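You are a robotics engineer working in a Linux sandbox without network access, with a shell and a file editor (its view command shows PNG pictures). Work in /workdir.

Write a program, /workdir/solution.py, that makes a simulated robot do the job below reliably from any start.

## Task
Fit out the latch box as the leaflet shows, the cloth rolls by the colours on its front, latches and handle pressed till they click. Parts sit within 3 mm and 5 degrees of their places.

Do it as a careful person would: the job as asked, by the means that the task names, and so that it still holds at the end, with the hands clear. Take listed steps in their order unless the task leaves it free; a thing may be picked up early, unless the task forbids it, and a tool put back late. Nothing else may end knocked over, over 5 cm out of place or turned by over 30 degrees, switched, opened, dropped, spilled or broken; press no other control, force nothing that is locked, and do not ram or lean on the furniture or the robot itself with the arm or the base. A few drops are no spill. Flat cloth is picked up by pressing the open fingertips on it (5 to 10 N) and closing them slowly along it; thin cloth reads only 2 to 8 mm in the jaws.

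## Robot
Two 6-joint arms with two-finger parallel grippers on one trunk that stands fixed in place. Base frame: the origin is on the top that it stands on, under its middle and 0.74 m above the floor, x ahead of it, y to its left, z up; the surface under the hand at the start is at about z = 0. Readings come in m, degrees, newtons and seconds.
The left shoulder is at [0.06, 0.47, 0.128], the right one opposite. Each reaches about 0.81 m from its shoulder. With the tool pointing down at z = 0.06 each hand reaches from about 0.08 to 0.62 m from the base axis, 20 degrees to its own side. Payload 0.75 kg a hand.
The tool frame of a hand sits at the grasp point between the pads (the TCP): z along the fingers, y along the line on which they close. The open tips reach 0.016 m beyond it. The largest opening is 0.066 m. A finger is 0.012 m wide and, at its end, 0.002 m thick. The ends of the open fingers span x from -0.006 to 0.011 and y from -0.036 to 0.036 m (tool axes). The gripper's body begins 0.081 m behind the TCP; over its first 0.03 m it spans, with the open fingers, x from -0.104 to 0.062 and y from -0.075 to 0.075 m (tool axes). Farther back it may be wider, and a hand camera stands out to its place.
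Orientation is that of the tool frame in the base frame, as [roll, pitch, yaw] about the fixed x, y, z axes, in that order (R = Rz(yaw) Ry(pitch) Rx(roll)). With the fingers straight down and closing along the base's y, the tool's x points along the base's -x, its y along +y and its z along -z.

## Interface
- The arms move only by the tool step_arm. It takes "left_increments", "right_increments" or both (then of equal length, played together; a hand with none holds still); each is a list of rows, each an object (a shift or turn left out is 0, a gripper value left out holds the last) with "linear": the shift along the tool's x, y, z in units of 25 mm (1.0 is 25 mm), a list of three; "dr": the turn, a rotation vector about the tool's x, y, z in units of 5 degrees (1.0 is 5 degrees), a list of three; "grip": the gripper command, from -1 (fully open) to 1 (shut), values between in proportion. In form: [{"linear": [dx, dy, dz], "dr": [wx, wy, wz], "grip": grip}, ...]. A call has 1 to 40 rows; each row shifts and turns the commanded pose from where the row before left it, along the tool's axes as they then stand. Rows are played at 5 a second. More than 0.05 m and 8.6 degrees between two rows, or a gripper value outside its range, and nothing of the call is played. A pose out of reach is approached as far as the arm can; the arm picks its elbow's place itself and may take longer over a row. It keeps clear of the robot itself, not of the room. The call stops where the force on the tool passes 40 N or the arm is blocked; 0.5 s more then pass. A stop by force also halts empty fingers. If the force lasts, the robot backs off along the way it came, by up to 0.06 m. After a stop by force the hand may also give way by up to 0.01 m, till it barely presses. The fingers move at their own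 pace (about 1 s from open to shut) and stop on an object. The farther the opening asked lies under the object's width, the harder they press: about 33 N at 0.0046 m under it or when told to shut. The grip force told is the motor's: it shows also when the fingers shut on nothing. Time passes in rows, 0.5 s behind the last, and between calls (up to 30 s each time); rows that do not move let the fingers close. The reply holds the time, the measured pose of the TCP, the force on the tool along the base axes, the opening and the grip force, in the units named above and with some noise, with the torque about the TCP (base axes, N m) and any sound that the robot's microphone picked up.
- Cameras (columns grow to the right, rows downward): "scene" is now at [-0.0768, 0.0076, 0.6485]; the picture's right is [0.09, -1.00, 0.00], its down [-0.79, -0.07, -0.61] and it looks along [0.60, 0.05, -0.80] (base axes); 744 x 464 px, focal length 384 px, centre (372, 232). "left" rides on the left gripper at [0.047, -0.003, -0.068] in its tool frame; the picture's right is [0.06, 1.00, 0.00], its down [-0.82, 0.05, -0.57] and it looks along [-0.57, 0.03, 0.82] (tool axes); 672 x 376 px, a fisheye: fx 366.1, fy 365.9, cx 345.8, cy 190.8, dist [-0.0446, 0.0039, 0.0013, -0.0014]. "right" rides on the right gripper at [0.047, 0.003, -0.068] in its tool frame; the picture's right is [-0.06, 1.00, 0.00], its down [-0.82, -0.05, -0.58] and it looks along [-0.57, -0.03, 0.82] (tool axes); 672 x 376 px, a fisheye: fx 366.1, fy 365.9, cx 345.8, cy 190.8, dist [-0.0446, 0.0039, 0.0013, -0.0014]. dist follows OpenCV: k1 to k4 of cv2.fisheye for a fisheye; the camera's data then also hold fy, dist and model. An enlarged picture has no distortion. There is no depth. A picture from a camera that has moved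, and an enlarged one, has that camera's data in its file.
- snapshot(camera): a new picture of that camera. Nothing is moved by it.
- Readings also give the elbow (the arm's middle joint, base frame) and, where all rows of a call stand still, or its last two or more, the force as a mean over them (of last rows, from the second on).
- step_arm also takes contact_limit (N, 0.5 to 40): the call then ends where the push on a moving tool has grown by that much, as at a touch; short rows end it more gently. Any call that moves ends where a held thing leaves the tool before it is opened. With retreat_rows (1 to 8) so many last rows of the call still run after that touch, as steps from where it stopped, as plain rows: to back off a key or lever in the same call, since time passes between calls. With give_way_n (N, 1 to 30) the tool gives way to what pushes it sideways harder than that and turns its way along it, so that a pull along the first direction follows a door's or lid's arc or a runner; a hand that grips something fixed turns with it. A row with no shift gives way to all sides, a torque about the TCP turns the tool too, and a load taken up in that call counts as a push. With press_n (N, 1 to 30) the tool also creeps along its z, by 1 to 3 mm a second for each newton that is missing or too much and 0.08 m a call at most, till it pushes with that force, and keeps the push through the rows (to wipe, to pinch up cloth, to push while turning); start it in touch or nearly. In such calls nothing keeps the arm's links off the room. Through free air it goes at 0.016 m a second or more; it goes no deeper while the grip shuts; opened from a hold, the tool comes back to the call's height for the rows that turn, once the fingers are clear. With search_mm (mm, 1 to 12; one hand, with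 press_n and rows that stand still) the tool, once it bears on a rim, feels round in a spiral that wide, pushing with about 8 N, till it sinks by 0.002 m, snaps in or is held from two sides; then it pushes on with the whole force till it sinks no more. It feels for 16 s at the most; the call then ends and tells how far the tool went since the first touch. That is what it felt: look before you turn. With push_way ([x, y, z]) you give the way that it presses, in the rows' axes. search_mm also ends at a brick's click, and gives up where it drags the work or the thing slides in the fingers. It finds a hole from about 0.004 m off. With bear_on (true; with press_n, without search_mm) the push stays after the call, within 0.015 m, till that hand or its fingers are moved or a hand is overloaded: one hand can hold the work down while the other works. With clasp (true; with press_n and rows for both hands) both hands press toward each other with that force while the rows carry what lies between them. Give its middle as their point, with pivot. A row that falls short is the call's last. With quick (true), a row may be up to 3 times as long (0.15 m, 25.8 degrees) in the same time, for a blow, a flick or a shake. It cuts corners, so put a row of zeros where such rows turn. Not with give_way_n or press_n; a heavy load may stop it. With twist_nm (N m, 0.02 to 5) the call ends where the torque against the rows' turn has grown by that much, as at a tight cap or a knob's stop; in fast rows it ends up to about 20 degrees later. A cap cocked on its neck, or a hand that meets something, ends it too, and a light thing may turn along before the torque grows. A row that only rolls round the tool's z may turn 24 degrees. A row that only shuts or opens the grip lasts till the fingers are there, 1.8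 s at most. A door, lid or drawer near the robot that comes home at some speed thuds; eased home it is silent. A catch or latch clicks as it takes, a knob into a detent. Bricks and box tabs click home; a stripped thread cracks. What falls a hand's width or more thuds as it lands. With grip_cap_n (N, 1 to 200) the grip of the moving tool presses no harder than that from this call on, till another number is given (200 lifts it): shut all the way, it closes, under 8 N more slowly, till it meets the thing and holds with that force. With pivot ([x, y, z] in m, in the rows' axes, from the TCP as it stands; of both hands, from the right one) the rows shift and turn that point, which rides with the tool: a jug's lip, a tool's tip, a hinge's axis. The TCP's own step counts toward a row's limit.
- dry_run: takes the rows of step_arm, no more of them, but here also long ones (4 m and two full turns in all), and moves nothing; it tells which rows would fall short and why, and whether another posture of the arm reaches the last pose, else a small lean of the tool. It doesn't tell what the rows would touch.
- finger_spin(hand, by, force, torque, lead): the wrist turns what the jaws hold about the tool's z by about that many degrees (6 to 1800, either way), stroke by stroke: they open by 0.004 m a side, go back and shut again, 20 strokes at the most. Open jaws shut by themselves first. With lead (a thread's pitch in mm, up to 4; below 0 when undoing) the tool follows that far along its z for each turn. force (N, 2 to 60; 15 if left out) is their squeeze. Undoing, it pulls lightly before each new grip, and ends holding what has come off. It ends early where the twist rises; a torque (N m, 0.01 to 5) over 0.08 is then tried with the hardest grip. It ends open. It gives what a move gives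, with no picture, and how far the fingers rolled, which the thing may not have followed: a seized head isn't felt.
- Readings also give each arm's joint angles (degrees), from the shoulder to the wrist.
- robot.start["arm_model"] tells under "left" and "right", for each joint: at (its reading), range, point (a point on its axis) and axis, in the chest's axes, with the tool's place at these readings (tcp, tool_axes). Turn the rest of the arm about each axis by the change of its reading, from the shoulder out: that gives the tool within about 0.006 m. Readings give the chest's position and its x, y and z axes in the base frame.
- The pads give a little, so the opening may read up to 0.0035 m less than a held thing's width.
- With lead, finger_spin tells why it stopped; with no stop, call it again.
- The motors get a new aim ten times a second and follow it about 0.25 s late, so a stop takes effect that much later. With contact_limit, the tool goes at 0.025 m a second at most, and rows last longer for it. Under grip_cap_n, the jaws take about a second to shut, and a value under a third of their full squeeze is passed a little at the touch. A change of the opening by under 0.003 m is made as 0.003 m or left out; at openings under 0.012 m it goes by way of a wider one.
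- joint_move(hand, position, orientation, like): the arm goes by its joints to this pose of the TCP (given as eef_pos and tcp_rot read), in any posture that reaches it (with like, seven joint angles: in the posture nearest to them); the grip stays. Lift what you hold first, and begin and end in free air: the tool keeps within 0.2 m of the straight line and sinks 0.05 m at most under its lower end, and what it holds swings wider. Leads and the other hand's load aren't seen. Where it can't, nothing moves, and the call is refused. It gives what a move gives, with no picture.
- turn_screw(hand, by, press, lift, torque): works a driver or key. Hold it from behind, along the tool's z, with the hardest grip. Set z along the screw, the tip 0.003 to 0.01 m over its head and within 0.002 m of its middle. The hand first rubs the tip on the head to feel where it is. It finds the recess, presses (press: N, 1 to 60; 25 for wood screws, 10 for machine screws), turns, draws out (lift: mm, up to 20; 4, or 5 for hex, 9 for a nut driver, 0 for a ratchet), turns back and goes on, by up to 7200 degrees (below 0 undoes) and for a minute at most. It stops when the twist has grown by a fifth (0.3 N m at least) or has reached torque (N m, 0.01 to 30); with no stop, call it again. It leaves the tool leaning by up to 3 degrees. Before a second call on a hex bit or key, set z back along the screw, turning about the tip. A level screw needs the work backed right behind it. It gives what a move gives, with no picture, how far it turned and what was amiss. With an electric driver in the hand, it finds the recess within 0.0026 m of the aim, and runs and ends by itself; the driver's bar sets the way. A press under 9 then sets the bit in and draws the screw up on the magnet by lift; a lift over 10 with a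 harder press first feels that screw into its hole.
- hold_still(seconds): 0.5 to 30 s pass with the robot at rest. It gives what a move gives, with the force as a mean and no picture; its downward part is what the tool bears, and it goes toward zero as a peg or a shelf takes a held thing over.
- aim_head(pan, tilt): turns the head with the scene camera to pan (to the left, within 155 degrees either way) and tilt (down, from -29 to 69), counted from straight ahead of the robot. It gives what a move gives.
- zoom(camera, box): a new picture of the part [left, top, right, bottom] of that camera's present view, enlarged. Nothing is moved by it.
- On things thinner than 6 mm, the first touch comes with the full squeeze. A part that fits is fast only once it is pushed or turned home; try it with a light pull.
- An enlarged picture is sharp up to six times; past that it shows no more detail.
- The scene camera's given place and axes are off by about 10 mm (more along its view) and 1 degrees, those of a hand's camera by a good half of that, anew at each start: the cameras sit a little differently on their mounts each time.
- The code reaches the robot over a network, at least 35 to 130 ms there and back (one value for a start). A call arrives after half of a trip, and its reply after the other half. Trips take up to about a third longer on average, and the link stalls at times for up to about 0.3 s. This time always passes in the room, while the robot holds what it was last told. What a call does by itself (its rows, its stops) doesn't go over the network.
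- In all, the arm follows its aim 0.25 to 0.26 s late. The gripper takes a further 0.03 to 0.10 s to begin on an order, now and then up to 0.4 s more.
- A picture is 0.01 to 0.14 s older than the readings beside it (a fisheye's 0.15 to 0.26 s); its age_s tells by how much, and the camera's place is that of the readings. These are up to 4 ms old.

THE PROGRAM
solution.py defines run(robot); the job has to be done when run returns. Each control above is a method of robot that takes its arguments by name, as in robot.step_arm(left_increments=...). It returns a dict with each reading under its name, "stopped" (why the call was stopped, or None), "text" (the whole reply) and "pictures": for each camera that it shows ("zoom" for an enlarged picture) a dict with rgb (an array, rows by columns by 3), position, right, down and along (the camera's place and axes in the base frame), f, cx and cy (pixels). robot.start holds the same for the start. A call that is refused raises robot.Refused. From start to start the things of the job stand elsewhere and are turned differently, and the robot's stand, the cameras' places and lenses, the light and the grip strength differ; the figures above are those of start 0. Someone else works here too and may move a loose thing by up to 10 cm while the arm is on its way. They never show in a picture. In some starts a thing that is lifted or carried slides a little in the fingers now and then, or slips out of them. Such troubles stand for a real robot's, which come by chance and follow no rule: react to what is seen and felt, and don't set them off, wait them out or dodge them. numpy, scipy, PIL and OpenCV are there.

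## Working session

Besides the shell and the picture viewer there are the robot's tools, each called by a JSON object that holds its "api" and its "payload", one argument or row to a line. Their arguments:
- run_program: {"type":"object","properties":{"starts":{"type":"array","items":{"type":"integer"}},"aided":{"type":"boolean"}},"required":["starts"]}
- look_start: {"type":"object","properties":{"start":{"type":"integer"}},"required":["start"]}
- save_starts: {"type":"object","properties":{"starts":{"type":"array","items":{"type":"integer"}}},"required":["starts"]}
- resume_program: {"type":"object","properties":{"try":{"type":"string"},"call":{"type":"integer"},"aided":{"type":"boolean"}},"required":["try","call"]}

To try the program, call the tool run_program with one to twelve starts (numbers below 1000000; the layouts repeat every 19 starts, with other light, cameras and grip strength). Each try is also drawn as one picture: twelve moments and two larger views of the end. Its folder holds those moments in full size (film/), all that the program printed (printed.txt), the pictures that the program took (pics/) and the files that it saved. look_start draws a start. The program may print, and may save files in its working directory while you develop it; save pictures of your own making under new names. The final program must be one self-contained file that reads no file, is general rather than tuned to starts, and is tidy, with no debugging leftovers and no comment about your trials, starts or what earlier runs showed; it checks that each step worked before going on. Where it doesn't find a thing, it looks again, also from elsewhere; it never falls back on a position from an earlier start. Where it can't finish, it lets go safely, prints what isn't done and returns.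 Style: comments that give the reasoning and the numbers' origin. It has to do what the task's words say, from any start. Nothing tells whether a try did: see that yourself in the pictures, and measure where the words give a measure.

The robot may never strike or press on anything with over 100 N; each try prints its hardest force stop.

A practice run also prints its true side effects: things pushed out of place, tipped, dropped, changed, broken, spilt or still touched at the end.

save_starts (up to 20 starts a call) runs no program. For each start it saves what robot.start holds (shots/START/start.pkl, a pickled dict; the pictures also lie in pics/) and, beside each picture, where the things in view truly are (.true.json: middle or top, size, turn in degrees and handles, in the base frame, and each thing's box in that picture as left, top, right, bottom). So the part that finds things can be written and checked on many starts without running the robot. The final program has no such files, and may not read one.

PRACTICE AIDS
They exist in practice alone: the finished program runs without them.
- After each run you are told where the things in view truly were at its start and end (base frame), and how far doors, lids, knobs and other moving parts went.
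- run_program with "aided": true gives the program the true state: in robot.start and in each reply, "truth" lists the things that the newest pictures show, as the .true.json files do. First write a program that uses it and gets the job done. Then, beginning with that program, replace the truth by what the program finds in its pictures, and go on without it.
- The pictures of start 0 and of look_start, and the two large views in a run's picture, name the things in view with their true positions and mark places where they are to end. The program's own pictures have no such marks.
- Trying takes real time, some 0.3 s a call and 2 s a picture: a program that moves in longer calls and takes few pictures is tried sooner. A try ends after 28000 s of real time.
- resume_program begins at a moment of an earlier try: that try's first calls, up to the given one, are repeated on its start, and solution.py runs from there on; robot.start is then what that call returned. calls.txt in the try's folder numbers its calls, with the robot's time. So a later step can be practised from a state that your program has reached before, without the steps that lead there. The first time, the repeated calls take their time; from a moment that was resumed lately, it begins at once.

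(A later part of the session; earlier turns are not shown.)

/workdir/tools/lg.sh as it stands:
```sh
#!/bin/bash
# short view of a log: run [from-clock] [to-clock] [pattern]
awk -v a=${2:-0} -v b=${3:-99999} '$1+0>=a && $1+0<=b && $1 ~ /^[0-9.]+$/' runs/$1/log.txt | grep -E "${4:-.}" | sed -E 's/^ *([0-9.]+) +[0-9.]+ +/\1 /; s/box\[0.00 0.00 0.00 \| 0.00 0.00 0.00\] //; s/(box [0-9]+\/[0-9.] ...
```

View /tmp/m.jpg

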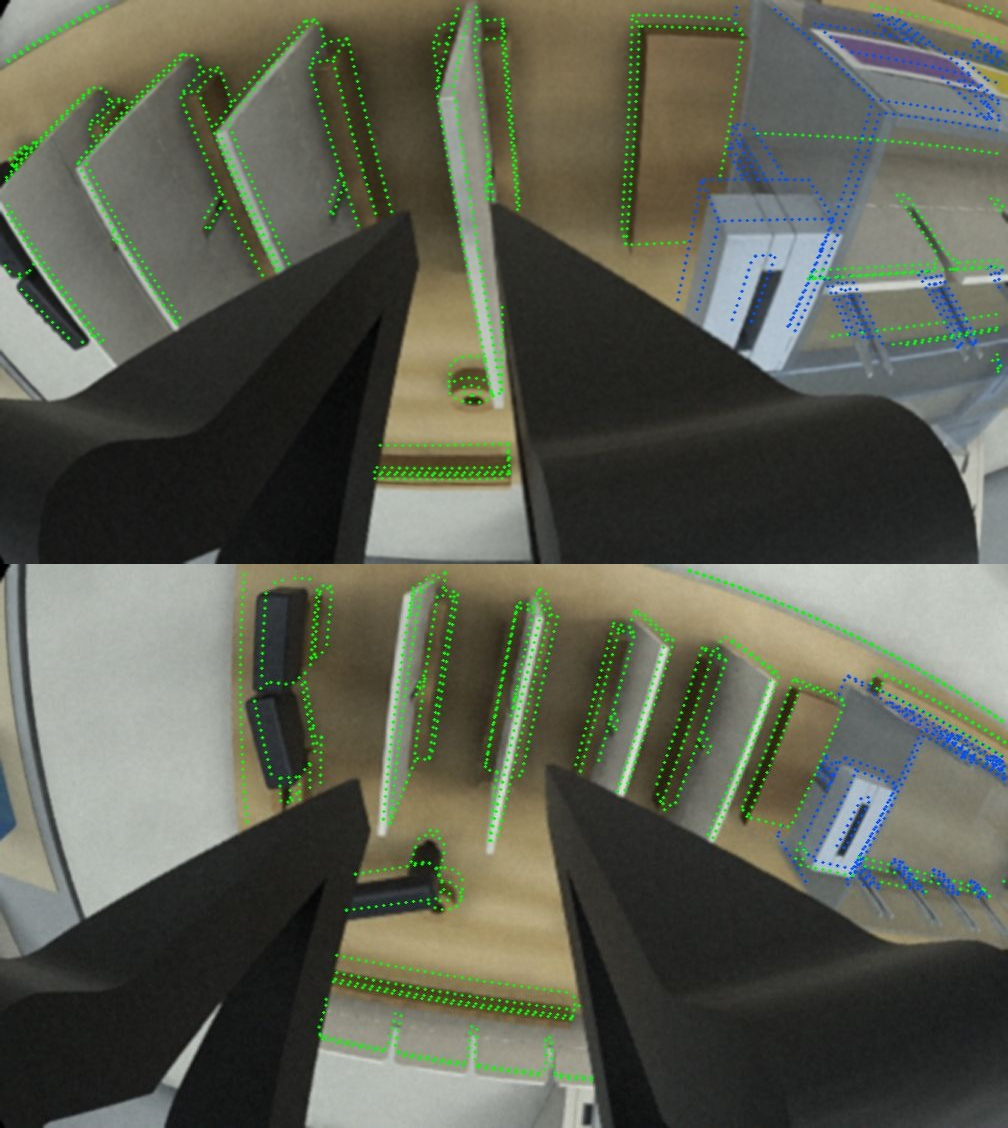

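```bash
cd /workdir; echo 33; W=250 tools/lg.sh 019_start33 270 313 "=====|PRINT|fit 0|sight|put/|settle" | cut -c1-215 | head -32; echo 31;  W=250 tools/lg.sh 019_start31 860 884 "=====|PRINT|fit [0-9]|sight|slid|put/" | cut -c1-215 | head -16
```

```text
33
270.9 persist/put/travel r n=23 to (-24.1 25.2 155.2 | -180.0 12.0 179.9) off [-0.20 1.15 2.26 | 0.44 -0.07 -0.06] F [ 3. 13.  5.] load (-0.2 26.8 98.3 | 0.4 -0.1 -0.1)
270.9 fit 040 look 0.6s cam[0.16 0.76 0.48 | 0.12 0.08 0.03] box 1987/0.82 board 757/0.82 short 156/0.75[0.66 0.69 0.88 | -0.04 0.78 -0.03]
270.9 sight short divider (0.5 27.4 99.2 | 0.3 0.7 -0.2) 0.75 ERR [1.9 0.3 3.2]
273.5 put/settle/glide r n=2 to (-25.7 25.3 145.3 | 179.8 12.7 180.0) off [-0.65 -1.15 -0.74 | -0.17 -0.20 0.22] F [1. 2. 0.] load (-0.7 24.1 86.3 | -0.2 -0.2 0.2)
273.5 fit 041 look 0.6s cam[0.07 0.22 0.01 | 0.01 0.03 0.02] box 1923/0.81 board 646/0.76 lid 483/0.57 short 158/0.80[-0.07 0.19 -0.16 | -0.06 0.19 0.04]
273.5 sight short divider (-0.8 24.3 86.1 | -0.2 0 0.2) 0.80 ERR [2.2 0.4 3.1]
275.9 settle/nudge/trace r n=2 to (-25.8 25.5 143.5 | -180.0 12.8 -179.8) off [-1.11 -0.68 -0.75 | -0.10 0.20 0.11] F [-2. -9. -6.] load (-1.6 24.7 84.1 | -0.3 0.2 0.3)
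277.6 settle/nudge/trace r n=2 to (-25.6 25.5 143.5 | 179.9 12.7 -179.8) off [-0.98 -0.34 -0.14 | -0.10 0.04 0.05] F [ -4. -15.  -6.] load (-1.3 25.0 84.8 | -0.2 0.2 0.2)
279.1 settle/nudge/trace r n=2 to (-25.6 25.5 143.5 | 179.9 12.7 -179.9) off [0.29 0.50 -2.04 | -0.18 0.22 -0.02] F [ 3. 13.  4.] load (-0.2 25.7 82.9 | -0.3 0.4 0.1)
280.9 settle/nudge/trace r n=3 to (-25.4 25.5 143.6 | 179.9 12.5 -179.9) off [-0.49 -0.04 -1.32 | -0.09 0.14 -0.08] F [ 2. 11.  2.] load (-0.9 25.2 83.6 | -0.3 0.5 -0.0)
282.5 settle/nudge/trace r n=2 to (-25.3 25.5 143.6 | 179.8 12.4 179.9) off [-0.10 0.25 0.91 | 0.31 0.23 -0.02] F [ 0. -2. -2.] load (-0.6 25.9 85.8 | 0.2 0.6 -0.1)
285.3 put/nudge/trace r n=7 to (-24.8 26.3 132.9 | -179.2 11.9 -179.9) off [-0.59 -0.02 7.40 | 0.93 -0.08 0.08] F [-2. -5.  1.] load (-0.8 26.2 81.4 | -0.1 0.8 -0.1)
285.3 fit 042 look 0.5s cam[-0.21 0.32 -0.08 | -0.02 0.04 -0.04] box 1927/0.81 board 640/0.76 roll 22/0.59 short 156/0.79[-0.31 0.29 -0.22 | 0.12 0.13 -0.20]
285.3 sight short divider (-1.1 26.5 81.2 | 0.1 1.0 -0.3) 0.79 ERR [ 2.4 -0.5  2.2]
291.3 put/feel/trace r n=20 to (-24.6 26.2 134.2 | -179.5 11.8 179.9) off [-0.40 0.98 5.44 | 0.76 -0.06 -0.16] F [ 2. 11.  7.] load (-0.6 27.1 80.7 | 0.1 1.1 -0.5)
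293.5 put/nudge/trace r n=5 to (-24.5 26.3 133.1 | -179.5 11.7 179.7) off [0.58 0.81 6.08 | 0.79 -0.18 0.07] F [ 3. 10.  7.] load (0.5 27.0 80.2 | 0.1 1.1 -0.5)
293.5 fit 043 look 0.5s cam[0.17 -0.02 0.17 | 0.02 -0.02 0.01] box 1913/0.82 board 617/0.77 lid 446/0.60 short 153/0.80[0.35 -0.10 0.25 | -0.17 0.39 0.14]
293.5 sight short divider (0.9 26.9 80.4 | 0 1.4 -0.4) 0.80 ERR [ 3.6 -0.1  3.4]
299.7 put/feel/trace r n=20 to (-24.7 26.3 133.4 | -179.5 11.7 179.8) off [0.93 -0.21 5.72 | 0.76 -0.08 -0.19] F [-0. -4.  0.] load (0.7 25.9 80.2 | 0 1.5 -0.5)
301.9 put/nudge/trace r n=5 to (-24.6 26.3 133.1 | -179.6 11.6 179.7) off [0.85 -0.00 5.98 | 0.77 -0.16 -0.08] F [-0.  0.  3.] load (0.8 26.1 80.0 | 0.1 1.5 -0.5)
301.9 fit 044 look 0.5s cam[0.16 0.25 0.17 | 0.02 -0.01 -0.01] box 1935/0.81 board 635/0.75 lid 450/0.58 short 154/0.81[-0.01 0.28 0.10 | -0.01 0.22 0.03]
301.9 sight short divider (0.7 26.4 80.1 | 0.1 1.8 -0.4) 0.81 ERR [ 3.7 -0.6  3.1]
308.0 put/feel/trace r n=20 to (-24.4 26.2 133.3 | -179.7 11.6 179.7) off [0.94 0.21 5.72 | 0.71 -0.16 0.02] F [ 4. 13.  8.] load (0.8 26.3 79.9 | 0.1 1.8 -0.3)
310.2 put/nudge/trace r n=5 to (-24.4 26.1 133.1 | -179.7 11.6 179.8) off [1.14 0.34 5.84 | 0.79 -0.26 -0.08] F [1. 2. 5.] load (1.1 26.5 80.0 | 0.1 1.7 -0.3)
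311.7 PRINT Trying again: the short divider does not go in.
31
863.9 persist/put/travel l n=39 to (-26.9 -1.1 185.0 | -179.6 0 45.1) off [0.15 0.31 0.26 | -0.04 -0.19 -0.03] F [-1.  1. -1.] load (-25.4 1.0 95.9 | 0.1 0.2 -135.0)
863.9 fit 112 look 0.3s cam[0.18 0.71 0.84 | 0.32 -0.03 0.22] box 1337/0.84 board 252/0.75 long 287/0.49 lid 236/0.47 roll 305/0.65[0.35 0.50 1.10 | 0.05 0.08 0.22]
863.9 slid? 293/0.62 [1.66 0.37 0.43 | 0.23 -1.05 0.10]
863.9 slid? 295/0.61 [1.64 0.38 0.43 | 0.24 -1.02 0.05]
863.9 sight cloth roll (-25.0 1.5 97.0 | 0.0 0.2 -134.7) 0.65 ERR [-1.1 -0.5 -0.5]
866.5 put/settle/glide l n=2 to (-27.5 -1.6 176.0 | -179.6 -0.2 45.1) off [-0.21 0.79 0.19 | 0.18 -0.06 0.15] F [-4. 10. -7.] load (-26.3 0.8 87.1 | -0.1 0.1 -134.8)
866.5 fit 113 look 0.2s cam[0.58 -0.40 0.75 | 0.08 -0.02 0.01] box 1337/0.84 board 337/0.80 long 271/0.33 roll 297/0.80[0.74 0.15 0.97 | 0.40 -0.02 0.02]
866.5 slid? 295/0.80 [0.03 0.06 0.02 | 0.06 -0.03 0.03]
866.5 sight cloth roll (-25.5 1.0 88.1 | -0.3 0.4 -134.8) 0.80 ERR [-0.6 -0.5  0.6]
871.6 put/nudge/trace l n=7 to (-27.0 -4.8 162.6 | -177.9 -1.2 45.0) off [-0.20 0.27 0.87 | 0.09 0.06 0.02] F [-3.  9. -5.] load (-26.6 0.3 74.7 | -2.0 1.2 -134.9)
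873.8 persist/put/glide l n=5 to (-27.7 -1.5 145.3 | -179.8 0.1 45.0) off [-0.24 -0.20 -0.88 | 0.10 0.00 -0.05] F [-3.  6. -5.] load (-26.5 -0.3 55.5 | 0 0.0 -135.0)
875.9 persist/put/glide l n=5 to (-27.7 -1.5 126.2 | -179.8 0.1 45.0) off [0.20 -0.95 -1.06 | 0.24 -0.05 -0.02] F [ 0.  0. -3.] load (-25.9 -0.8 36.3 | -0.1 0.2 -135.0)
878.1 persist/put/glide l n=5 to (-27.6 -1.5 107.1 | -179.8 0.1 45.1) off [0.18 -0.29 -0.19 | 0.05 -0.04 0.12] F [-1.  2. -3.] load (-25.9 -0.4 18.0 | 0.0 0.0 -134.8)
878.1 fit 114 look 0.3s cam[-0.28 0.73 -0.07 | 0.00 -0.13 0.27] box 1290/0.81 board 805/0.83 long 129/0.43 short 79/0.59 handle 1/0.00 roll 234/0.57[0.15 0.38 -0.18 | -0.21 -0.34 0.25]
878.1 slid? 217/0.62 [2.51 0.99 0.50 | 0.58 -1.71 0.06]
878.1 slid? 212/0.61 [2.69 1.00 0.51 | 0.59 -1.85 0.04]
```

```bash
cd /workdir; W=250 tools/lg.sh 019_start33 232 271.5 | cut -c1-215 | grep -v "slid" | tail -18; python - <<'E'
import cv2,numpy as np
a=cv2.imread('runs/019_start33/f041.jpg')
cv2.imwrite('/tmp/m.jpg',np.hstack([cv2.resize(a[:564,380:680],None,fx=1.6,fy=1.6),cv2.resize(a[696:1260,400:760],None,fx=1.6,fy=1.6)]))
E
```

```text
236.3 sight short divider (-1.0 76.4 14.7 | 0.4 1.0 0.1) 0.77 ERR [-0.4  0.2  0.7]
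240.5 release/let_go/glide l n=6 to (-20.7 76.1 113.5 | 179.8 -0.3 179.8) off [-0.47 0.15 0.28 | -0.01 0.13 -0.08] F [ 0. -0. -2.] 
240.5 fit 037 look 0.3s cam[-0.23 -0.22 0.12 | 0.02 -0.12 0.03] box 2140/0.81 board 1154/0.87 roll 2/0.00 short 211/0.82[-0.11 0.22 0.00 | 0.00 0.00 -0.14]
240.5 sight short divider (-1.1 76.6 14.0 | 0.0 0 -0.0) 0.82 ERR [-1.1 -0.4  0. ]
240.5 ===== short divider (-0.2 -250.1 10.0 | 0.0 0.0 0.0) -> (-0.3 25.4 14.0 | 0.0 0.0 -0.1) 0.4s ('right', 'cost 1.7', 'via', '(-0.3 25.4 14.0 | 0.0 0.0 -0.1)', 'tilt 12 12', 'bend 125 61')
250.2 grasp/travel/park l n=32 to (-4.8 546.4 277.7 | 179.9 -0.1 -157.1) off [0.69 0.38 0.29 | -0.11 0.07 -0.04] F [2. 0. 3.] 
255.8 fit/grasp/travel r n=22 to (-32.0 -250.1 108.4 | -180.0 12.0 -180.0) off [1.19 -1.21 1.32 | 0.04 -0.17 -0.23] F [ 0. -1. -2.] 
255.8 fit 038 look 0.3s cam[-0.18 0.57 0.00 | 0.14 0.06 0.10] box 899/0.83 board 1840/0.87 latch 17/0.53 short 147/0.97[-0.14 0.00 0.00 | 0.00 0.00 -0.19]
255.8 sight short divider (-0.3 -250.1 10.0 | 0.0 0 -0.2) 0.97 ERR [-0.3 -0.1  0. ]
258.3 grasp/settle/glide r n=3 to (-28.4 -250.1 90.8 | -180.0 12.0 179.8) off [0.84 -0.25 0.50 | 0.17 -0.06 -0.30] F [ 0. -3. -2.] 
260.1 fit/grasp/glide r n=3 to (-23.8 -250.1 69.3 | -180.0 12.0 179.8) off [-0.52 -0.15 0.38 | 0.23 0.07 -0.07] F [-0. -3. -1.] 
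260.1 fit 039 look 0.2s cam[-0.29 -0.05 -0.04 | 0.01 -0.02 -0.04] box 109/0.63 board 774/0.75 long 20/0.45 short 144/0.95[0.22 -0.03 0.00 | 0.00 -0.00 -0.05]
260.1 sight short divider (-0.1 -250.1 10.0 | 0.0 0 -0.2) 0.95 ERR [-0.1 -0.1  0. ]
262.0 settle/nudge/trace r n=2 to (-23.6 -250.1 69.3 | 179.8 11.9 179.5) off [-0.72 -0.26 -0.15 | -0.13 -0.03 0.23] F [-1.  1. -1.] 
265.0 advance/fit/glide r n=4 to (-24.1 -250.3 97.1 | 180.0 12.0 179.8) off [0.42 -0.33 -0.73 | -0.15 0.19 -0.05] F [4. 5. 1.] load (0.2 -250.9 37.2 | -0.2 0.2 -0.3)
270.9 persist/put/travel r n=23 to (-24.1 25.2 155.2 | -180.0 12.0 179.9) off [-0.20 1.15 2.26 | 0.44 -0.07 -0.06] F [ 3. 13.  5.] load (-0.2 26.8 98.3 | 0.4 -0.1 -0.1)
270.9 fit 040 look 0.6s cam[0.16 0.76 0.48 | 0.12 0.08 0.03] box 1987/0.82 board 757/0.82 short 156/0.75[0.66 0.69 0.88 | -0.04 0.78 -0.03]
270.9 sight short divider (0.5 27.4 99.2 | 0.3 0.7 -0.2) 0.75 ERR [1.9 0.3 3.2]
```

View /tmp/m.jpg

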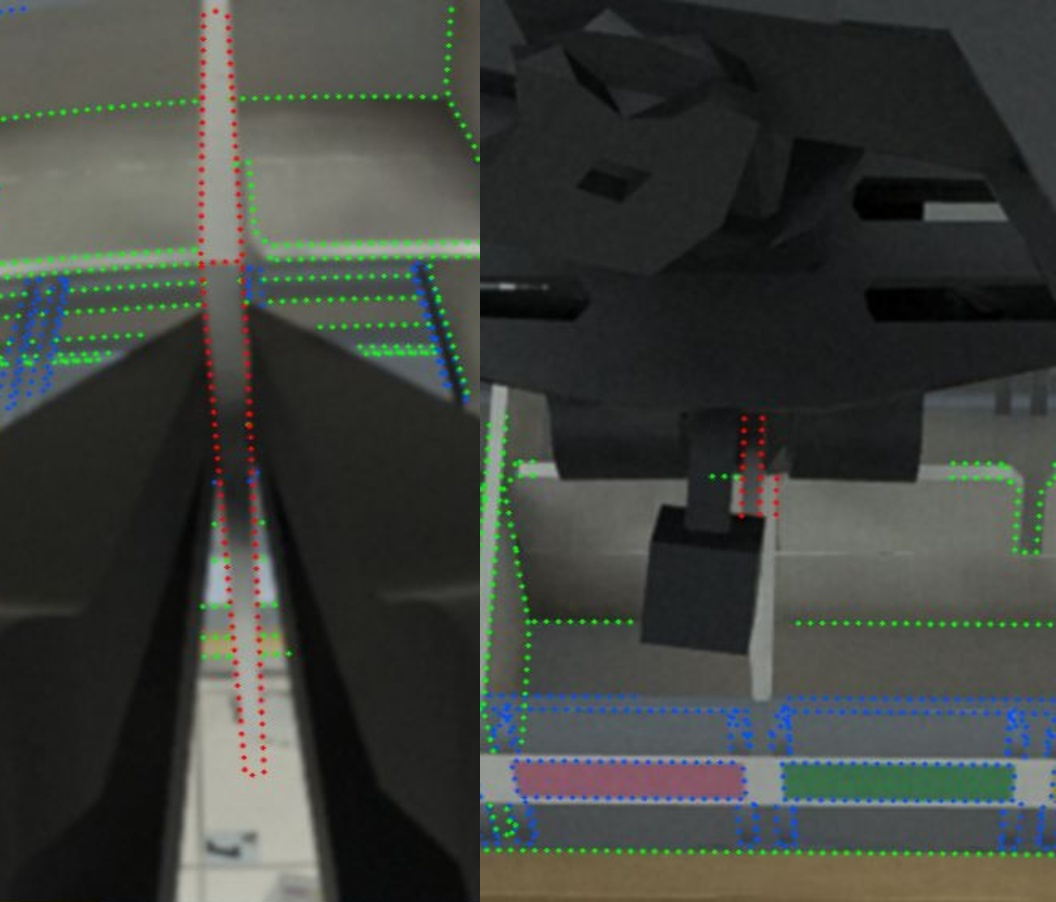

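```bash
cd /workdir; W=250 tools/lg.sh 019_start23 1400 1800 "=====|PRINT|fit [0-9]|sight|heard|latch 7|press" | cut -c1-205 | head -70
```

```text
1407.3 fit 178 look 0.1s cam[1.16 -0.85 2.00 | -0.27 -0.17 -0.10] board 1403/0.81 latch 101/0.91[0.12 0.08 0.00 | 0.00 0.00 0.14] lid[0.00 0.00 0.00 | 0.00 0.00 0.00]
1407.3 sight latch (59.9 -399.9 11.4 | 0 0.0 -0.3) 0.91 
1411.5 fit 179 look 0.1s cam[0.69 -0.70 0.98 | -0.06 -0.16 -0.17] board 363/0.83 latch 89/0.97[0.11 -0.01 0.00 | 0.00 -0.00 0.16] lid[0.00 0.00 0.00 | 0.00 0.00 0.00]
1411.5 sight latch (60.0 -399.9 11.4 | 0.0 0.0 -0.2) 0.97 
1426.9 fit 180 look 0.1s cam[1.10 -0.77 -1.07 | -0.17 0.12 0.06] box 47/0.68 board 281/0.79 latch 163/0.83[1.22 -0.90 -1.70 | -0.97 0.17 -0.24] lid[0.00 0.00 0.00 | 0.00 0.00 0.00]
1426.9 sight latch (-145.5 116.4 19.6 | 89.0 0.6 -0.1) 0.83 
1432.1 fit 181 look 0.1s cam[0.81 -0.18 -0.50 | -0.05 0.08 0.00] box 7/0.14 board 227/0.57 latch 160/0.88[1.13 -0.16 -0.73 | -0.56 0.10 -0.41] lid[0.00 0.00 0.00 | 0.00 0.00 0.00]
1432.1 sight latch (-143.9 117.8 7.7 | 87.8 0.2 -0.4) 0.88 
1436.1 fit 182 look 0.1s cam[0.66 -0.44 -0.75 | -0.09 0.00 0.06] box 122/0.67 board 357/0.83 latch 190/0.87[0.12 0.13 0.00 | 0.00 -0.00 0.26] lid[0.00 0.00 0.00 | 0.00 0.00 0.00]
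1436.1 sight latch (-143.8 117.9 8.0 | 90.0 0 -0.2) 0.87 
1436.1 ===== latch (-143.8 117.9 8.0 | 90.0 0 -0.2) -> (0 142.1 70.5 | 0.0 0.0 0.1) 13.7s ('left', 'cost 6.9', 'via', '(0 142.1 70.5 | 0.0 0.0 -179.9)', 'tilt 35 55', 'bend 94 139')
1472.4 fit 183 look 0.1s cam[0.94 1.21 -1.48 | 0.11 0.05 0.02] box 152/0.89 board 187/0.80 latch 159/0.87[0.02 -0.16 0.00 | 0.00 0.00 -0.02] lid 1/1.00[0.01 0.00 0.00 | -0.00 0.00 -0.00]
1472.4 sight latch (-143.8 117.7 8.0 | -90.0 0.0 179.8) 0.87 
1476.8 fit 184 look 0.1s cam[0.55 0.14 -0.16 | 0.06 0.03 0.03] box 28/0.76 board 190/0.95 latch 144/0.83[-0.21 0.46 0.00 | 0.00 -0.00 -0.00] lid[0.00 0.00 0.00 | 0.00 0.00 0.00]
1476.8 sight latch (-144.0 118.2 8.0 | -90.0 0.0 179.8) 0.83 
1490.9 fit 185 look 0.2s cam[1.33 -0.25 -0.05 | 0.27 0.22 -0.01] box 442/0.77 board 119/0.54 latch 223/0.84[1.17 -0.50 0.44 | -0.55 0.12 0.08] lid 1052/0.62[0.02 -0.26 0.00 | -0.00 0.00 -0.00]
1490.9 sight latch (0.7 140.8 100.9 | 0.4 -0.6 180.0) 0.84 
1493.4 fit 186 look 0.2s cam[0.23 -0.11 0.05 | 0.02 -0.03 0.06] box 588/0.73 board 133/0.53 latch 221/0.75[0.24 -0.00 0.04 | 0.10 -0.12 0.16] lid 1108/0.59[-0.03 -0.03 0.00 | -0.00 -0.00 -0.04]
1493.4 sight latch (-0.6 142.1 91.2 | -0.1 -0.3 -179.8) 0.75 
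1500.0 fit 187 look 0.2s cam[1.52 -0.33 -0.17 | 0.04 0.01 0.03] box 656/0.61 board 124/0.62 latch 200/0.81[1.44 0.40 -0.39 | 0.37 -0.04 0.15] lid 1093/0.57[0.87 -0.29 0.00 | 0.00 -0.00 -0.12]
1500.0 sight latch (1.5 140.7 86.0 | -0.3 -2.7 -179.6) 0.81 
1510.2 fit 188 look 0.2s cam[0.77 -0.00 -0.09 | 0.04 0.01 0.04] box 733/0.63 board 138/0.57 latch 159/0.78[0.97 0.26 -0.10 | 0.21 -0.10 0.06] lid 1078/0.57[0.22 0.38 0.00 | 0.00 -0.00 -0.12]
1510.2 sight latch (0.2 142.2 72.6 | -1.6 -5.7 -179.8) 0.78 
1512.7 PRINT Trying again: the latch does not sit right.
1514.6 fit 189 look 0.1s cam[0.14 -0.36 -0.03 | 0.13 0.13 -0.05] box 436/0.39 board 121/0.48 latch 223/0.70[-0.07 -0.62 0.14 | -0.01 0.30 -0.01] lid 1072/0.65[-0.93 0.68 0.00 | 0.00 0.00 0.10]
1514.6 sight latch (-1.5 141.4 101.0 | 0 -0.4 -180.0) 0.78 
1516.9 fit 190 look 0.2s cam[0.90 -0.27 0.02 | 0.10 0.13 -0.02] box 568/0.52 board 132/0.58 latch 219/0.73[0.76 0.15 0.02 | 0.31 0.13 0.08] lid 1113/0.59[-0.15 -0.16 0.00 | -0.00 -0.00 0.00]
1516.9 sight latch (1.2 142.1 92.6 | -0.4 0 -179.8) 0.73 
1525.7 fit 191 look 0.2s cam[0.90 -0.22 -0.19 | 0.02 0.02 0.02] box 672/0.57 board 139/0.65 latch 174/0.82[0.89 0.14 -0.32 | 0.25 -0.05 -0.02] lid 1095/0.63[0.37 -0.20 0.00 | -0.00 -0.00 -0.13]
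1525.7 sight latch (0.9 142.3 81.8 | -1.1 -3.0 180.0) 0.82 
1535.6 fit 192 look 0.2s cam[0.49 -0.17 -0.13 | -0.01 -0.03 0.04] box 745/0.63 board 135/0.61 latch 160/0.78[0.71 -0.03 -0.21 | 0.04 -0.32 0.09] lid 1080/0.55[-0.24 -0.04 0.00 | -0.00 -0.00 -0.12]
1535.6 sight latch (0 142.9 72.3 | -1.4 -4.6 179.1) 0.78 
1539.7 fit 193 look 0.2s cam[0.70 0.20 -0.06 | -0.10 0.03 0.05] box 684/0.77 board 154/0.53 handle 19/0.42 latch 134/0.56[-1.33 0.68 0.00 | -0.00 0.00 0.13] lid 1138/0.60[0.05 -0.00 0.00 | -0.00 0.00 -0.06
1539.7 sight latch (-1.3 143.6 72.3 | -1.4 -4.6 179.2) 0.56 
1539.7 ===== latch (-1.3 143.6 72.3 | -1.4 -4.6 179.2) -> (0.8 142.6 70.5 | 0.0 0.0 -0.2) 1.2s ('left', 'cost 0.8', 'via', '(0.8 142.6 70.5 | 0.0 0.0 179.8)', 'tilt 12 12', 'bend 114 117')
1546.7 fit 194 look 0.2s cam[0.55 0.14 -0.05 | 0.17 0.04 -0.01] box 721/0.78 board 793/0.80 latch 113/0.65[-0.41 -0.09 0.00 | -0.00 -0.00 -0.13] lid 1362/0.60[-0.12 0.00 0.00 | -0.00 -0.00 -0.06]
1546.7 sight latch (-1.7 143.5 72.3 | -1.4 -4.6 179.1) 0.65 
1546.7 PRINT Setback: the latch is not where it was.
1546.7 fit 195 look 0.1s cam[0.01 0.00 -0.01 | 0.02 0.02 0.01] box 254/0.56 board 275/0.65
1554.0 latch 7 (-1.7 143.5 72.3 | -1.4 -4.6 179.1) 69 0.30 0.70
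1567.5 fit 197 look 0.1s cam[-0.76 1.68 -0.39 | -0.01 -0.11 0.17] box 66/0.78 board 936/0.95
1567.5 latch 7 (4.9 -129.9 40.1 | 58.5 -1.0 -1.1) 50 0.50 0.84
1567.5 ===== latch (4.9 -129.9 40.1 | 58.5 -1.0 -1.1) -> (0.9 142.5 70.5 | 0.0 0.0 -0.2) 5.9s None
1567.5 PRINT Setback: no part for the left latch is found or within reach.
1567.5 fit 199 look 0.1s cam[-0.12 0.04 0.10 | -0.03 -0.04 -0.02] box 40/0.91 board 941/0.94
1580.7 latch 7 None 67 0.30 0.31
1593.4 fit 201 look 0.1s cam[-0.46 1.55 -0.41 | -0.03 -0.13 0.15] box 63/0.76 board 939/0.95
1593.4 latch 7 (-0.3 -141.3 50.7 | 61.4 -8.8 -10.7) 22 0.50 0.60
1600.0 fit 203 look 0.1s cam[-0.19 0.91 0.82 | -0.03 -0.22 0.11] box 27/0.89 board 494/0.94
1600.0 latch 7 (-0.3 -141.3 50.7 | 61.4 -8.8 -10.7) 8 0.62 0.60
1608.2 fit 205 look 0.1s cam[0.46 0.09 0.51 | -0.12 -0.20 0.08] box 174/0.67 board 953/0.93 latch 21/0.52
1608.2 latch 7 (0 -141.3 50.7 | 61.6 -8.5 -10.7) 30 0.27 0.52
1618.4 fit 207 look 0.1s cam[-0.82 0.88 -0.20 | 0.00 0.01 -0.04] box 225/0.72 board 1103/0.91 latch 19/0.37
1618.4 latch 7 (0 -141.3 50.7 | 61.6 -8.5 -10.7) 49 0.27 0.52
1624.3 fit 209 look 0.1s cam[-0.68 0.48 0.78 | 0.07 -0.07 0.05] box 229/0.68 board 393/0.92
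1624.3 latch 7 (0 -141.3 50.7 | 61.6 -8.5 -10.7) 46 0.28 0.52
1631.8 fit 211 look 0.1s cam[0.27 -0.58 0.39 | -0.15 -0.17 0.11] box 320/0.62 board 677/0.92 latch 24/0.38
1631.8 latch 7 None 46 0.20 0.06
1640.2 fit 213 look 0.1s cam[-0.86 0.82 0.04 | 0.11 -0.03 -0.11] box 553/0.62 board 934/0.86
1640.2 latch 7 None 37 0.03 0.00
1647.4 fit 215 look 0.1s cam[0.01 -0.82 0.51 | -0.06 -0.09 0.09] box 433/0.62 board 206/0.87
1647.4 latch 7 (-50.3 299.7 24.5 | 81.8 30.1 74.1) 15 0.53 0.85
1647.4 ===== latch (-50.3 299.7 24.5 | 81.8 30.1 74.1) -> (1.0 142.7 70.5 | 0.0 0.0 -0.3) 37.8s ('left', 'cost 11.1', 'via', '(1.0 142.7 70.5 | 0.0 0.0 179.7)', 'tilt 31 90', 'bend 147 143')
1691.4 fit 217 look 0.1s cam[0.96 0.03 -0.33 | 0.01 -0.09 0.02] box 184/0.81 board 314/0.81 latch 209/0.00[0.17 -0.02 -0.00 | 0.00 0.00 -0.00] lid 257/0.67[-0.02 -0.09 0.00 | 0.00 0.00 0.01]
1691.4 sight latch (-50.1 299.7 24.5 | -81.8 -30.1 -105.9) 0.00 
1691.4 PRINT Setback: the latch is not where it was.
1691.4 fit 218 look 0.0s cam[0.04 0.05 -0.04 | 0.00 -0.00 -0.01] board 38/0.66 latch 131/0.00
1697.4 latch 7 None 131 0.51 0.00
1709.6 fit 220 look 0.1s cam[-0.40 1.36 -0.52 | -0.05 -0.08 0.11] box 52/0.74 board 935/0.95
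1709.6 latch 7 (8.5 -132.8 43.8 | 62.2 -10.3 -13.1) 47 0.45 0.77
```

```bash
cd /workdir; python - <<'E'
import cv2,numpy as np,sys
sys.path.insert(0,'tools'); from mos import mos
ims=[]
for k in (186,188,194):
    a=cv2.imread(f'runs/019_start23/f{k}.jpg'); ims+=[a[:564,100:900],a[620:1184,150:950]]
mos('/tmp/m.jpg',ims,2,0.85)
E
```

```text
(no output)
```

View /tmp/m.jpg

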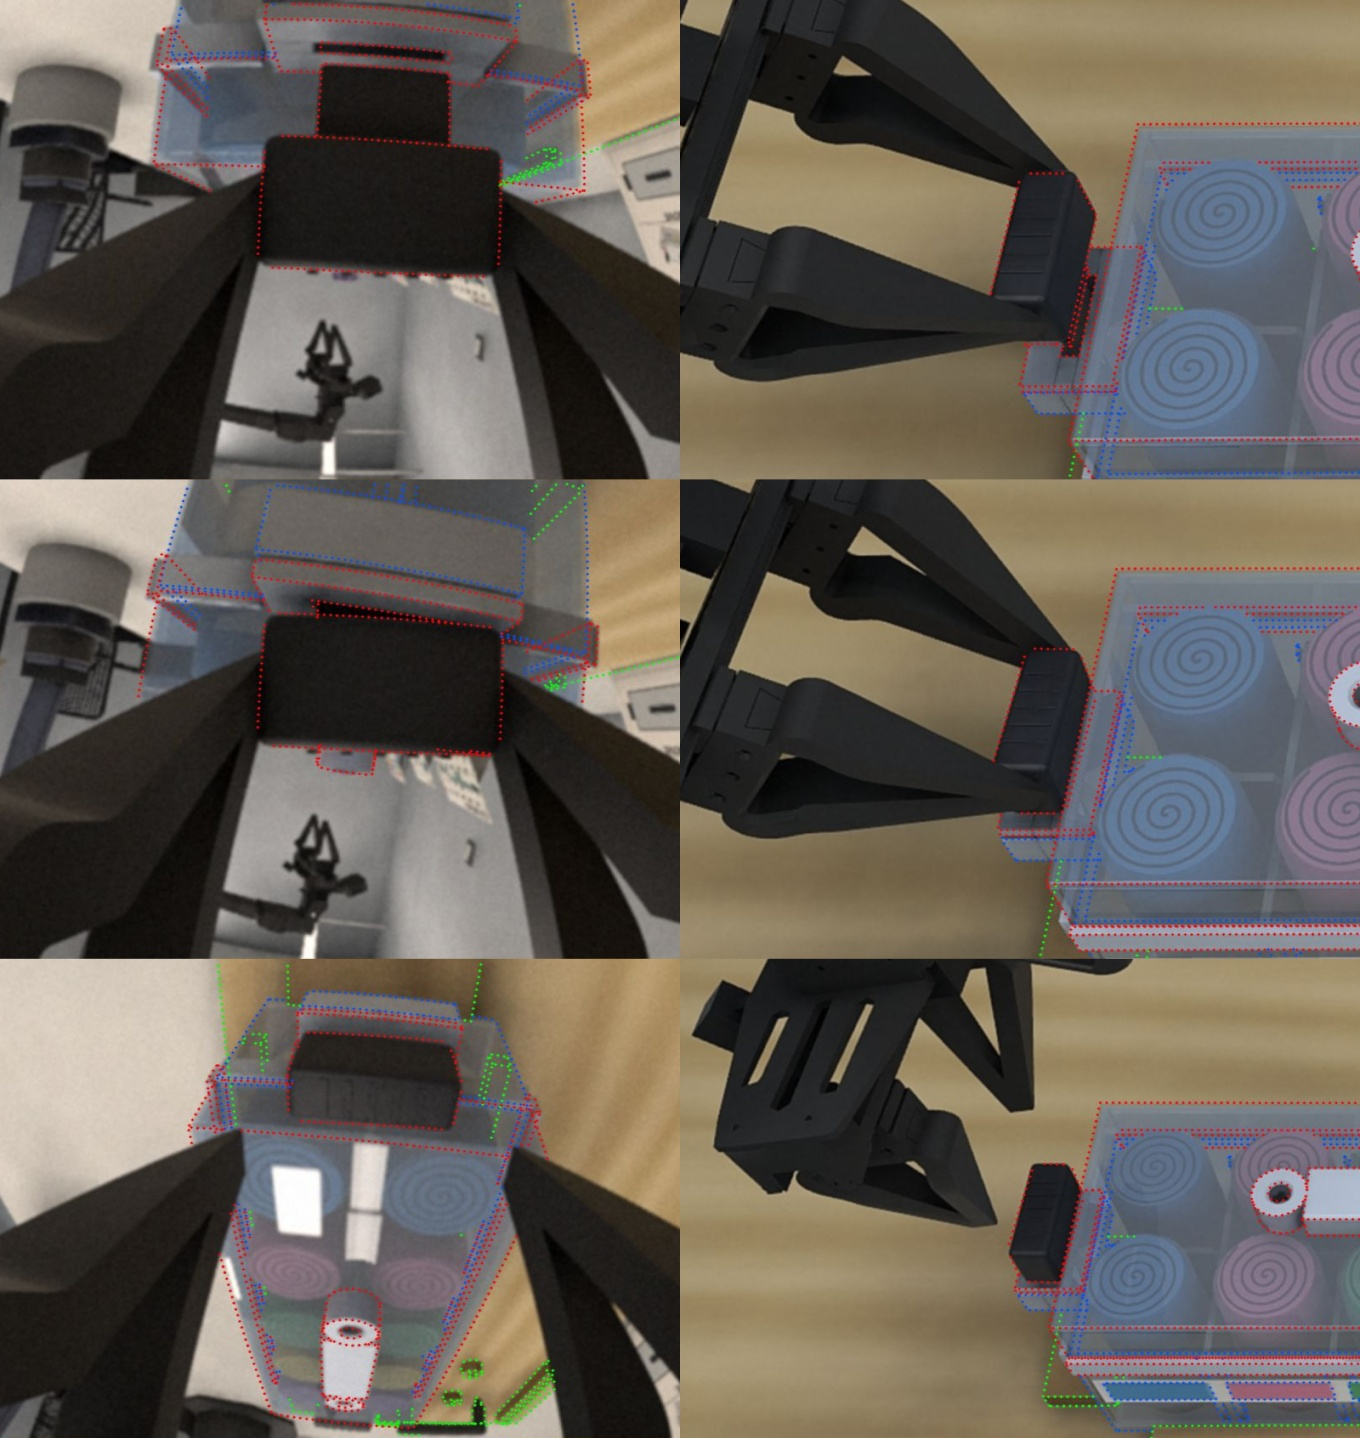

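```bash
cd /workdir; W=250 tools/lg.sh 019_start31 1430 2200 "=====|PRINT|sight|heard|latch 7|press" | cut -c1-175 | head -75
```

```text
1431.2 sight cloth roll (-26.1 102.6 14.0 | 0 0 -44.9) 0.81 ERR [-0.1 -0.4 -0.5]
1437.7 ===== lid (175.0 -0.1 10.0 | 0.0 0.0 -0.0) -> (-0.4 -0.3 74.0 | 0.0 0.0 0.1) 0.3s ('left', 'cost 0.5', 'via', '(-0.4 -0.3 74.0 | 0.0 0.0 -179.9)', 'tilt 12 12', 'bend 6
1447.2 sight lid (176.5 0.2 10.0 | 0.0 0.0 -179.6) 0.19 ERR [14.5 64.2 -0.1]
1447.2 PRINT Setback: the lid is not where it was.
1455.7 latch 7 (-20.2 -400.0 11.4 | 0.0 0.0 -0.6) 34 1.00 1.00
1455.7 latch 7 (58.2 -367.1 10.0 | 0.0 0.0 167.6) 41 0.93 0.85
1455.7 ===== lid (161.6 -63.8 10.0 | 0.0 0.0 0.7) -> (-0.6 -0.1 74.0 | 0.0 0.0 0.1) 0.2s ('left', 'cost 0.9', 'via', '(-0.6 -0.1 74.0 | 0.0 0.0 -179.9)', 'tilt 12 12', 'bend 5
1476.0 fit 201 look 0.3s cam[0.20 0.30 -0.18 | 0.07 -0.29 -0.06] box 661/0.86 board 860/0.85 short 108/0.44 latch 7/0.57 lid 1519/0.65[0.12 0.03 0.00 | 0.00 0.00 -0.06]
1476.0 sight lid (161.8 -63.8 10.0 | 0 0 -179.4) 0.96 ERR [-0.2  0.2 -0.1]
1480.3 sight lid (161.7 -63.4 10.0 | 0 0 -179.4) 0.70 ERR [-0.3  0.6 -0.1]
1488.6 sight lid (0 0.5 111.9 | -0.3 -1.1 -179.8) 1.07 ERR [-0.5 -0.6 -0.2]
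1490.7 sight lid (-0.8 -0.7 106.3 | 0.1 -0.2 180.0) 1.06 ERR [-0.7 -0.6  0.2]
1506.1 sight lid (-0.8 -0.4 77.5 | 0.2 -0.4 180.0) 1.14 ERR [ 0.4 -0.3  0.4]
1508.7 sight lid (-0.9 0.1 74.0 | 0 -0.8 -179.9) 1.11 ERR [-0.5  0.1 -0.1]
1512.7 sight lid (-0.9 0.0 74.0 | 0 0.0 -179.9) 0.98 ERR [ 0.1  0.  -0.1]
1512.7 ===== latch (58.2 -367.1 10.0 | 0.0 0.0 167.6) -> (-0.5 -143.2 70.5 | 0.0 0.0 0.1) 1.4s ('right', 'cost 0.5', 'via', '(-0.5 -143.2 70.5 | 0.0 0.0 0.1)', 'tilt 12 12', '
1528.6 sight latch (57.8 -367.0 10.0 | 0 0 -12.2) 0.86 
1532.7 sight latch (57.7 -366.8 10.0 | 0.0 0 -12.0) 0.75 
1544.6 sight latch (0.2 -144.2 97.6 | 2.0 -0.1 0.4) 0.81 
1546.5 sight latch (0.1 -143.7 92.4 | 0.3 -0.2 -0.0) 0.76 
1557.0 sight latch (-0.6 -143.0 72.1 | -2.0 0.7 0.0) 0.91 
1559.2 advance/fit/press r n=2 to (-0.2 -141.7 116.7 | 179.4 8.1 -90.0) off [-0.39 -0.03 -0.34 | -0.11 -0.20 -0.03] F [ 2.  4. 12.] load (-0.9 -143.1 71.8 | -2.1 0.5 -0.0)
1560.8 advance/fit/press r n=2 to (-0.2 -141.6 116.7 | 179.4 8.1 -90.0) off [-0.39 0.08 -0.52 | -0.11 -0.10 -0.02] F [ 2.  3. 16.] load (-1.0 -142.9 71.6 | -2.1 0.6 0.0)
1562.3 << step_arm None ['heard: snap']
1562.3 advance/fit/press r n=2 to (-0.2 -141.6 116.7 | 179.5 8.1 -90.0) off [-0.21 -0.90 -1.69 | -0.30 -0.01 0.00] F [-1. -2. 16.] load (-0.9 -144.0 70.4 | -2.3 0.7 0.0)
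1563.9 advance/fit/press r n=2 to (-0.5 -142.4 114.9 | 179.5 7.8 -90.0) off [-0.10 -0.02 0.28 | -0.00 -0.10 -0.02] F [-3. -7. -7.] load (-0.9 -144.0 70.7 | -2.3 0.6 0.0)
1563.9 sight latch (-0.7 -143.6 70.8 | -2.0 0.5 0.1) 0.89 
1567.7 sight latch (-0.9 -144.1 70.8 | -2.0 0.5 0.1) 0.72 
1567.7 ===== latch (-20.2 -400.0 11.4 | 0.0 0.0 -0.6) -> (-1.0 143.0 70.5 | 0.0 0.0 0.1) 13.0s ('right', 'cost 5.3', 'via', '(-145.0 118.0 8.0 | 90.0 0.0 0.0)', 'tilt 45 45', 
1586.5 sight latch (-22.1 -395.1 11.4 | 0.0 0 -0.1) 0.52 
1586.5 PRINT Setback: the latch is not where it was.
1594.2 latch 7 (-20.6 -399.6 11.4 | 0.0 0 -0.4) 34 1.00 1.00
1594.2 ===== latch (-20.6 -399.6 11.4 | 0.0 0 -0.4) -> (-1.0 143.0 70.5 | 0.0 0.0 0.1) 14.0s ('right', 'cost 5.3', 'via', '(-145.0 118.0 8.0 | 90.0 0.0 0.0)', 'tilt 45 45', 'b
1616.4 sight latch (-20.4 -399.7 11.4 | 0.0 0.0 -0.3) 0.47 
1616.4 PRINT Setback: the latch is not where it was.
1624.1 latch 7 (-20.3 -400.0 11.4 | 0.0 0.0 -0.5) 34 1.00 1.00
1624.1 ===== latch (-20.3 -400.0 11.4 | 0.0 0.0 -0.5) -> (-1.0 143.0 70.5 | 0.0 0.0 0.1) 14.2s ('right', 'cost 5.3', 'via', '(-145.0 118.0 8.0 | 90.0 0.0 0.0)', 'tilt 45 45', 
1646.4 sight latch (-20.3 -399.8 11.4 | 0.0 0 -0.4) 0.44 
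1646.4 PRINT Setback: the latch is not where it was.
1654.1 latch 7 (-20.2 -400.0 11.4 | 0.0 0 -0.5) 35 1.00 1.00
1654.1 ===== latch (-20.2 -400.0 11.4 | 0.0 0 -0.5) -> (-1.0 143.0 70.5 | 0.0 0.0 0.1) 17.3s ('right', 'cost 5.3', 'via', '(-145.0 118.0 8.0 | 90.0 0.0 0.0)', 'tilt 45 45', 'b
1679.7 sight latch (-20.3 -399.8 11.4 | 0.0 0.0 -0.4) 0.45 
1679.7 PRINT Setback: the latch is not where it was.
1687.7 latch 7 (-20.3 -400.0 11.4 | 0.0 0.0 -0.5) 34 1.00 1.00
1687.7 ===== latch (-20.3 -400.0 11.4 | 0.0 0.0 -0.5) -> (-1.0 143.0 70.5 | 0.0 0.0 0.1) 21.9s ('right', 'cost 5.3', 'via', '(-145.0 118.0 8.0 | 90.0 0.0 0.0)', 'tilt 45 45', 
1718.0 sight latch (-20.3 -400.0 11.4 | 0.0 0.0 -0.5) 0.65 
1724.0 sight latch (-22.5 -395.0 11.4 | 0.0 0 -0.2) 0.71 
1746.2 sight latch (-146.9 125.3 21.2 | 92.8 -0.3 0.4) 0.75 
1751.6 sight latch (-149.5 116.9 7.2 | 90.9 -0.1 0.4) 0.90 
1753.8 PRINT Trying again: the latch does not sit right.
1756.8 sight latch (-147.7 119.2 20.1 | 89.8 -0.1 -0.2) 0.89 
1761.7 sight latch (-148.8 117.1 6.0 | 88.2 -0.1 -0.2) 0.91 
1763.9 PRINT Trying again: the latch does not sit right.
1767.1 sight latch (-147.8 116.6 22.6 | 89.9 0.2 -0.0) 0.89 
1772.2 sight latch (-148.9 117.9 6.3 | 88.5 0.3 -0.2) 0.91 
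1774.4 PRINT Setback: the latch does not sit right.
1783.6 sight latch (-147.1 118.4 21.6 | 89.1 -0.2 0.1) 0.82 
1788.5 sight latch (-148.2 117.0 5.8 | 87.1 -0.1 0.2) 0.90 
1792.3 sight latch (-148.6 116.4 8.0 | 90.0 0.0 0.3) 0.78 
1804.5 latch 7 (-89.5 -4.5 79.3 | 127.3 -4.8 92.5) 53 0.36 0.65
1814.5 latch 7 (4.3 -131.2 42.8 | 62.9 -3.9 -5.4) 21 0.52 0.84
1814.5 ===== latch (4.3 -131.2 42.8 | 62.9 -3.9 -5.4) -> (-1.0 142.8 70.5 | 0.0 0.0 0.1) 16.1s ('right', 'cost 4.4', 'via', '(-145.0 58.0 8.0 | 90.0 0.0 0.0)', 'tilt 9 35', 'b
1840.3 sight latch (2.8 -137.6 42.5 | 61.6 -0.8 -0.3) 0.61 
1855.2 PRINT Setback: stopped in row 4 (right hand): the force on the tool passed its limit at 52 N (the readings are from after the stop); the commanded pose is now the measu
1862.8 latch 7 None 41 0.17 0.00
1876.1 latch 7 (5.7 -130.3 36.6 | 56.7 -0.7 -1.0) 34 0.41 0.55
1882.3 latch 7 (5.7 -130.3 36.6 | 56.7 -0.7 -1.0) 14 0.71 0.55
1891.3 latch 7 (-1.8 -147.9 62.7 | 89.1 24.7 42.7) 27 0.37 0.52
1903.0 latch 7 None 15 0.80 0.00
1910.2 latch 7 None 49 0.33 0.00
1919.8 latch 7 (-153.4 116.2 8.0 | 90.0 0.0 6.3) 22 0.41 0.64
1932.1 latch 7 (-153.4 116.2 8.0 | 90.0 0.0 6.3) 40 0.12 0.64
1944.8 latch 7 (3.6 131.2 42.0 | 60.2 5.0 -174.0) 49 0.22 0.79
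1944.8 ===== latch (3.6 131.2 42.0 | 60.2 5.0 -174.0) -> (-1.1 142.9 70.5 | 0.0 0.0 0.2) 1.4s ('left', 'cost 3.1', 'via', '(-1.1 142.9 70.5 | 0.0 0.0 -179.8)', 'tilt 36 24', '
1959.0 sight latch (6.4 130.5 42.9 | -59.6 -5.0 1.5) 0.60 
```

```bash
cd /workdir; W=250 tools/lg.sh 019_start31 1616 1616.5 "fit|slid"; W=250 tools/lg.sh 019_start31 1792 1805 "fit|slid|sight|survey pic";  W=250 tools/lg.sh 019_start33 1390 1470 "fit [0-9]|sight|==="
```

```text
1616.4 fit/grasp/travel r n=22 to (-20.3 -361.0 75.0 | 180.0 -45.0 -90.4) off [-1.44 1.40 -0.65 | 0.11 -0.05 0.09] F [3. 8. 2.] 
1616.4 fit 218 look 0.1s cam[0.00 0.57 -0.72 | 0.01 0.06 0.06] board 932/0.45 latch 103/0.47[0.14 -0.06 0.00 | 0.00 -0.00 0.03] lid[0.00 0.00 0.00 | 0.00 0.00 0.00]
1616.4 slid? 110/0.47 [0.21 -0.21 0.00 | -0.00 0.00 -0.27]
1616.4 slid? 104/0.49 [-1.83 5.49 0.00 | 0.00 -0.00 0.14]
1616.4 fit 219 look 0.0s cam[-0.05 0.11 -0.07 | -0.04 0.00 0.02] board 569/0.27 latch 68/0.18
1792.3 fit 237 look 0.1s cam[-0.59 0.37 1.07 | 0.14 0.25 0.01] box 133/0.22 board 344/0.81 latch 200/0.78[-0.39 -0.63 0.00 | -0.00 0.00 0.07] lid[0.00 0.00 0.00 | 0.00 0.00 0.00]
1792.3 slid? 202/0.79 [-0.00 -0.03 0.00 | -0.00 0.00 0.01]
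1792.3 sight latch (-148.6 116.4 8.0 | 90.0 0.0 0.3) 0.78 
1792.3 fit 238 look 0.1s cam[0.08 0.30 -0.12 | 0.06 -0.03 0.11] box 128/0.25 board 248/0.74
1804.5 survey picture 239
1404.5 fit 185 look 0.2s cam[1.82 1.15 0.22 | -0.40 -0.31 0.08] board 1266/0.78 latch 116/0.69[-0.08 0.14 0.00 | 0.00 0.00 0.02] lid[0.00 0.00 0.00 | 0.00 0.00 0.00]
1404.5 sight latch (59.6 -399.8 11.4 | 0 0.0 179.4) 0.69 
1404.5 fit 186 look 0.0s cam[0.01 0.05 -0.03 | -0.06 0.00 0.02] board 431/0.71
1412.7 ===== latch (59.6 -399.8 11.4 | 0 0.0 179.7) -> (-1.3 144.3 70.5 | 0.0 0.0 0.0) 17.0s ('right', 'cost 6.6', 'via', '(-145.0 -178.0 8.0 | -90.0 0.0 0.0)', 'tilt 55 35', 'bend 112 86')
1438.5 fit 188 look 0.1s cam[1.28 0.91 -0.29 | -0.23 -0.22 0.02] board 1256/0.79 latch 108/0.75[0.04 0.08 0.00 | 0.00 0.00 0.03] lid[0.00 0.00 0.00 | 0.00 0.00 0.00]
1438.5 sight latch (59.7 -399.7 11.4 | 0 0.0 179.7) 0.75 
1442.6 fit 189 look 0.1s cam[0.72 0.83 0.26 | -0.30 0.03 0.09] board 398/0.66 latch 99/0.73[0.46 -0.16 0.00 | 0.00 0.00 0.01] lid[0.00 0.00 0.00 | 0.00 0.00 0.00]
1442.6 sight latch (60.1 -399.9 11.4 | 0 0.0 179.7) 0.73 
1460.0 fit 190 look 0.1s cam[0.40 -0.03 0.19 | -0.02 -0.03 0.01] board 221/0.30 latch 178/0.65[0.37 -1.57 -0.02 | -0.18 -0.01 0.13] lid[0.00 0.00 0.00 | 0.00 0.00 0.00]
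1460.0 sight latch (-146.2 -180.7 23.1 | -89.9 0.2 -0.2) 0.65 
1465.1 fit 191 look 0.0s cam[0.68 -1.01 0.34 | -0.04 -0.02 -0.06] board 190/0.36 latch 184/0.73[0.68 -1.08 0.30 | -0.12 0.01 0.03] lid[0.00 0.00 0.00 | 0.00 0.00 0.00]
1465.1 sight latch (-145.2 -178.2 7.9 | -92.0 0.4 -0.3) 0.73 
1469.0 fit 192 look 0.1s cam[-0.48 -0.34 0.43 | -0.04 0.12 -0.03] box 46/0.22 board 247/0.26 handle 2/0.50 latch 173/0.50[-0.31 -0.05 0.00 | -0.00 0.00 0.28] lid 8/0.12[-0.01 -0.03 0.00 | -0.00 0.00 0.00]
1469.0 sight latch (-144.9 -177.9 7.5 | -90.0 -0.1 -0.0) 0.50 
1469.0 fit 193 look 0.0s cam[-0.04 -0.05 0.38 | -0.04 0.02 -0.02] box 46/0.21 board 247/0.21 handle 2/0.00 latch 98/0.55
```

```bash
cd /workdir; python - <<'E'
import cv2,numpy as np,sys
sys.path.insert(0,'tools'); from mos import mos
ims=[cv2.imread(f'runs/{r}.jpg')[:564,:1008] for r in ('019_start31/f218','019_start31/f237','019_start33/f185','019_start33/f192')]
mos('/tmp/m.jpg',ims,2,0.75)
E
```

```text
(no output)
```

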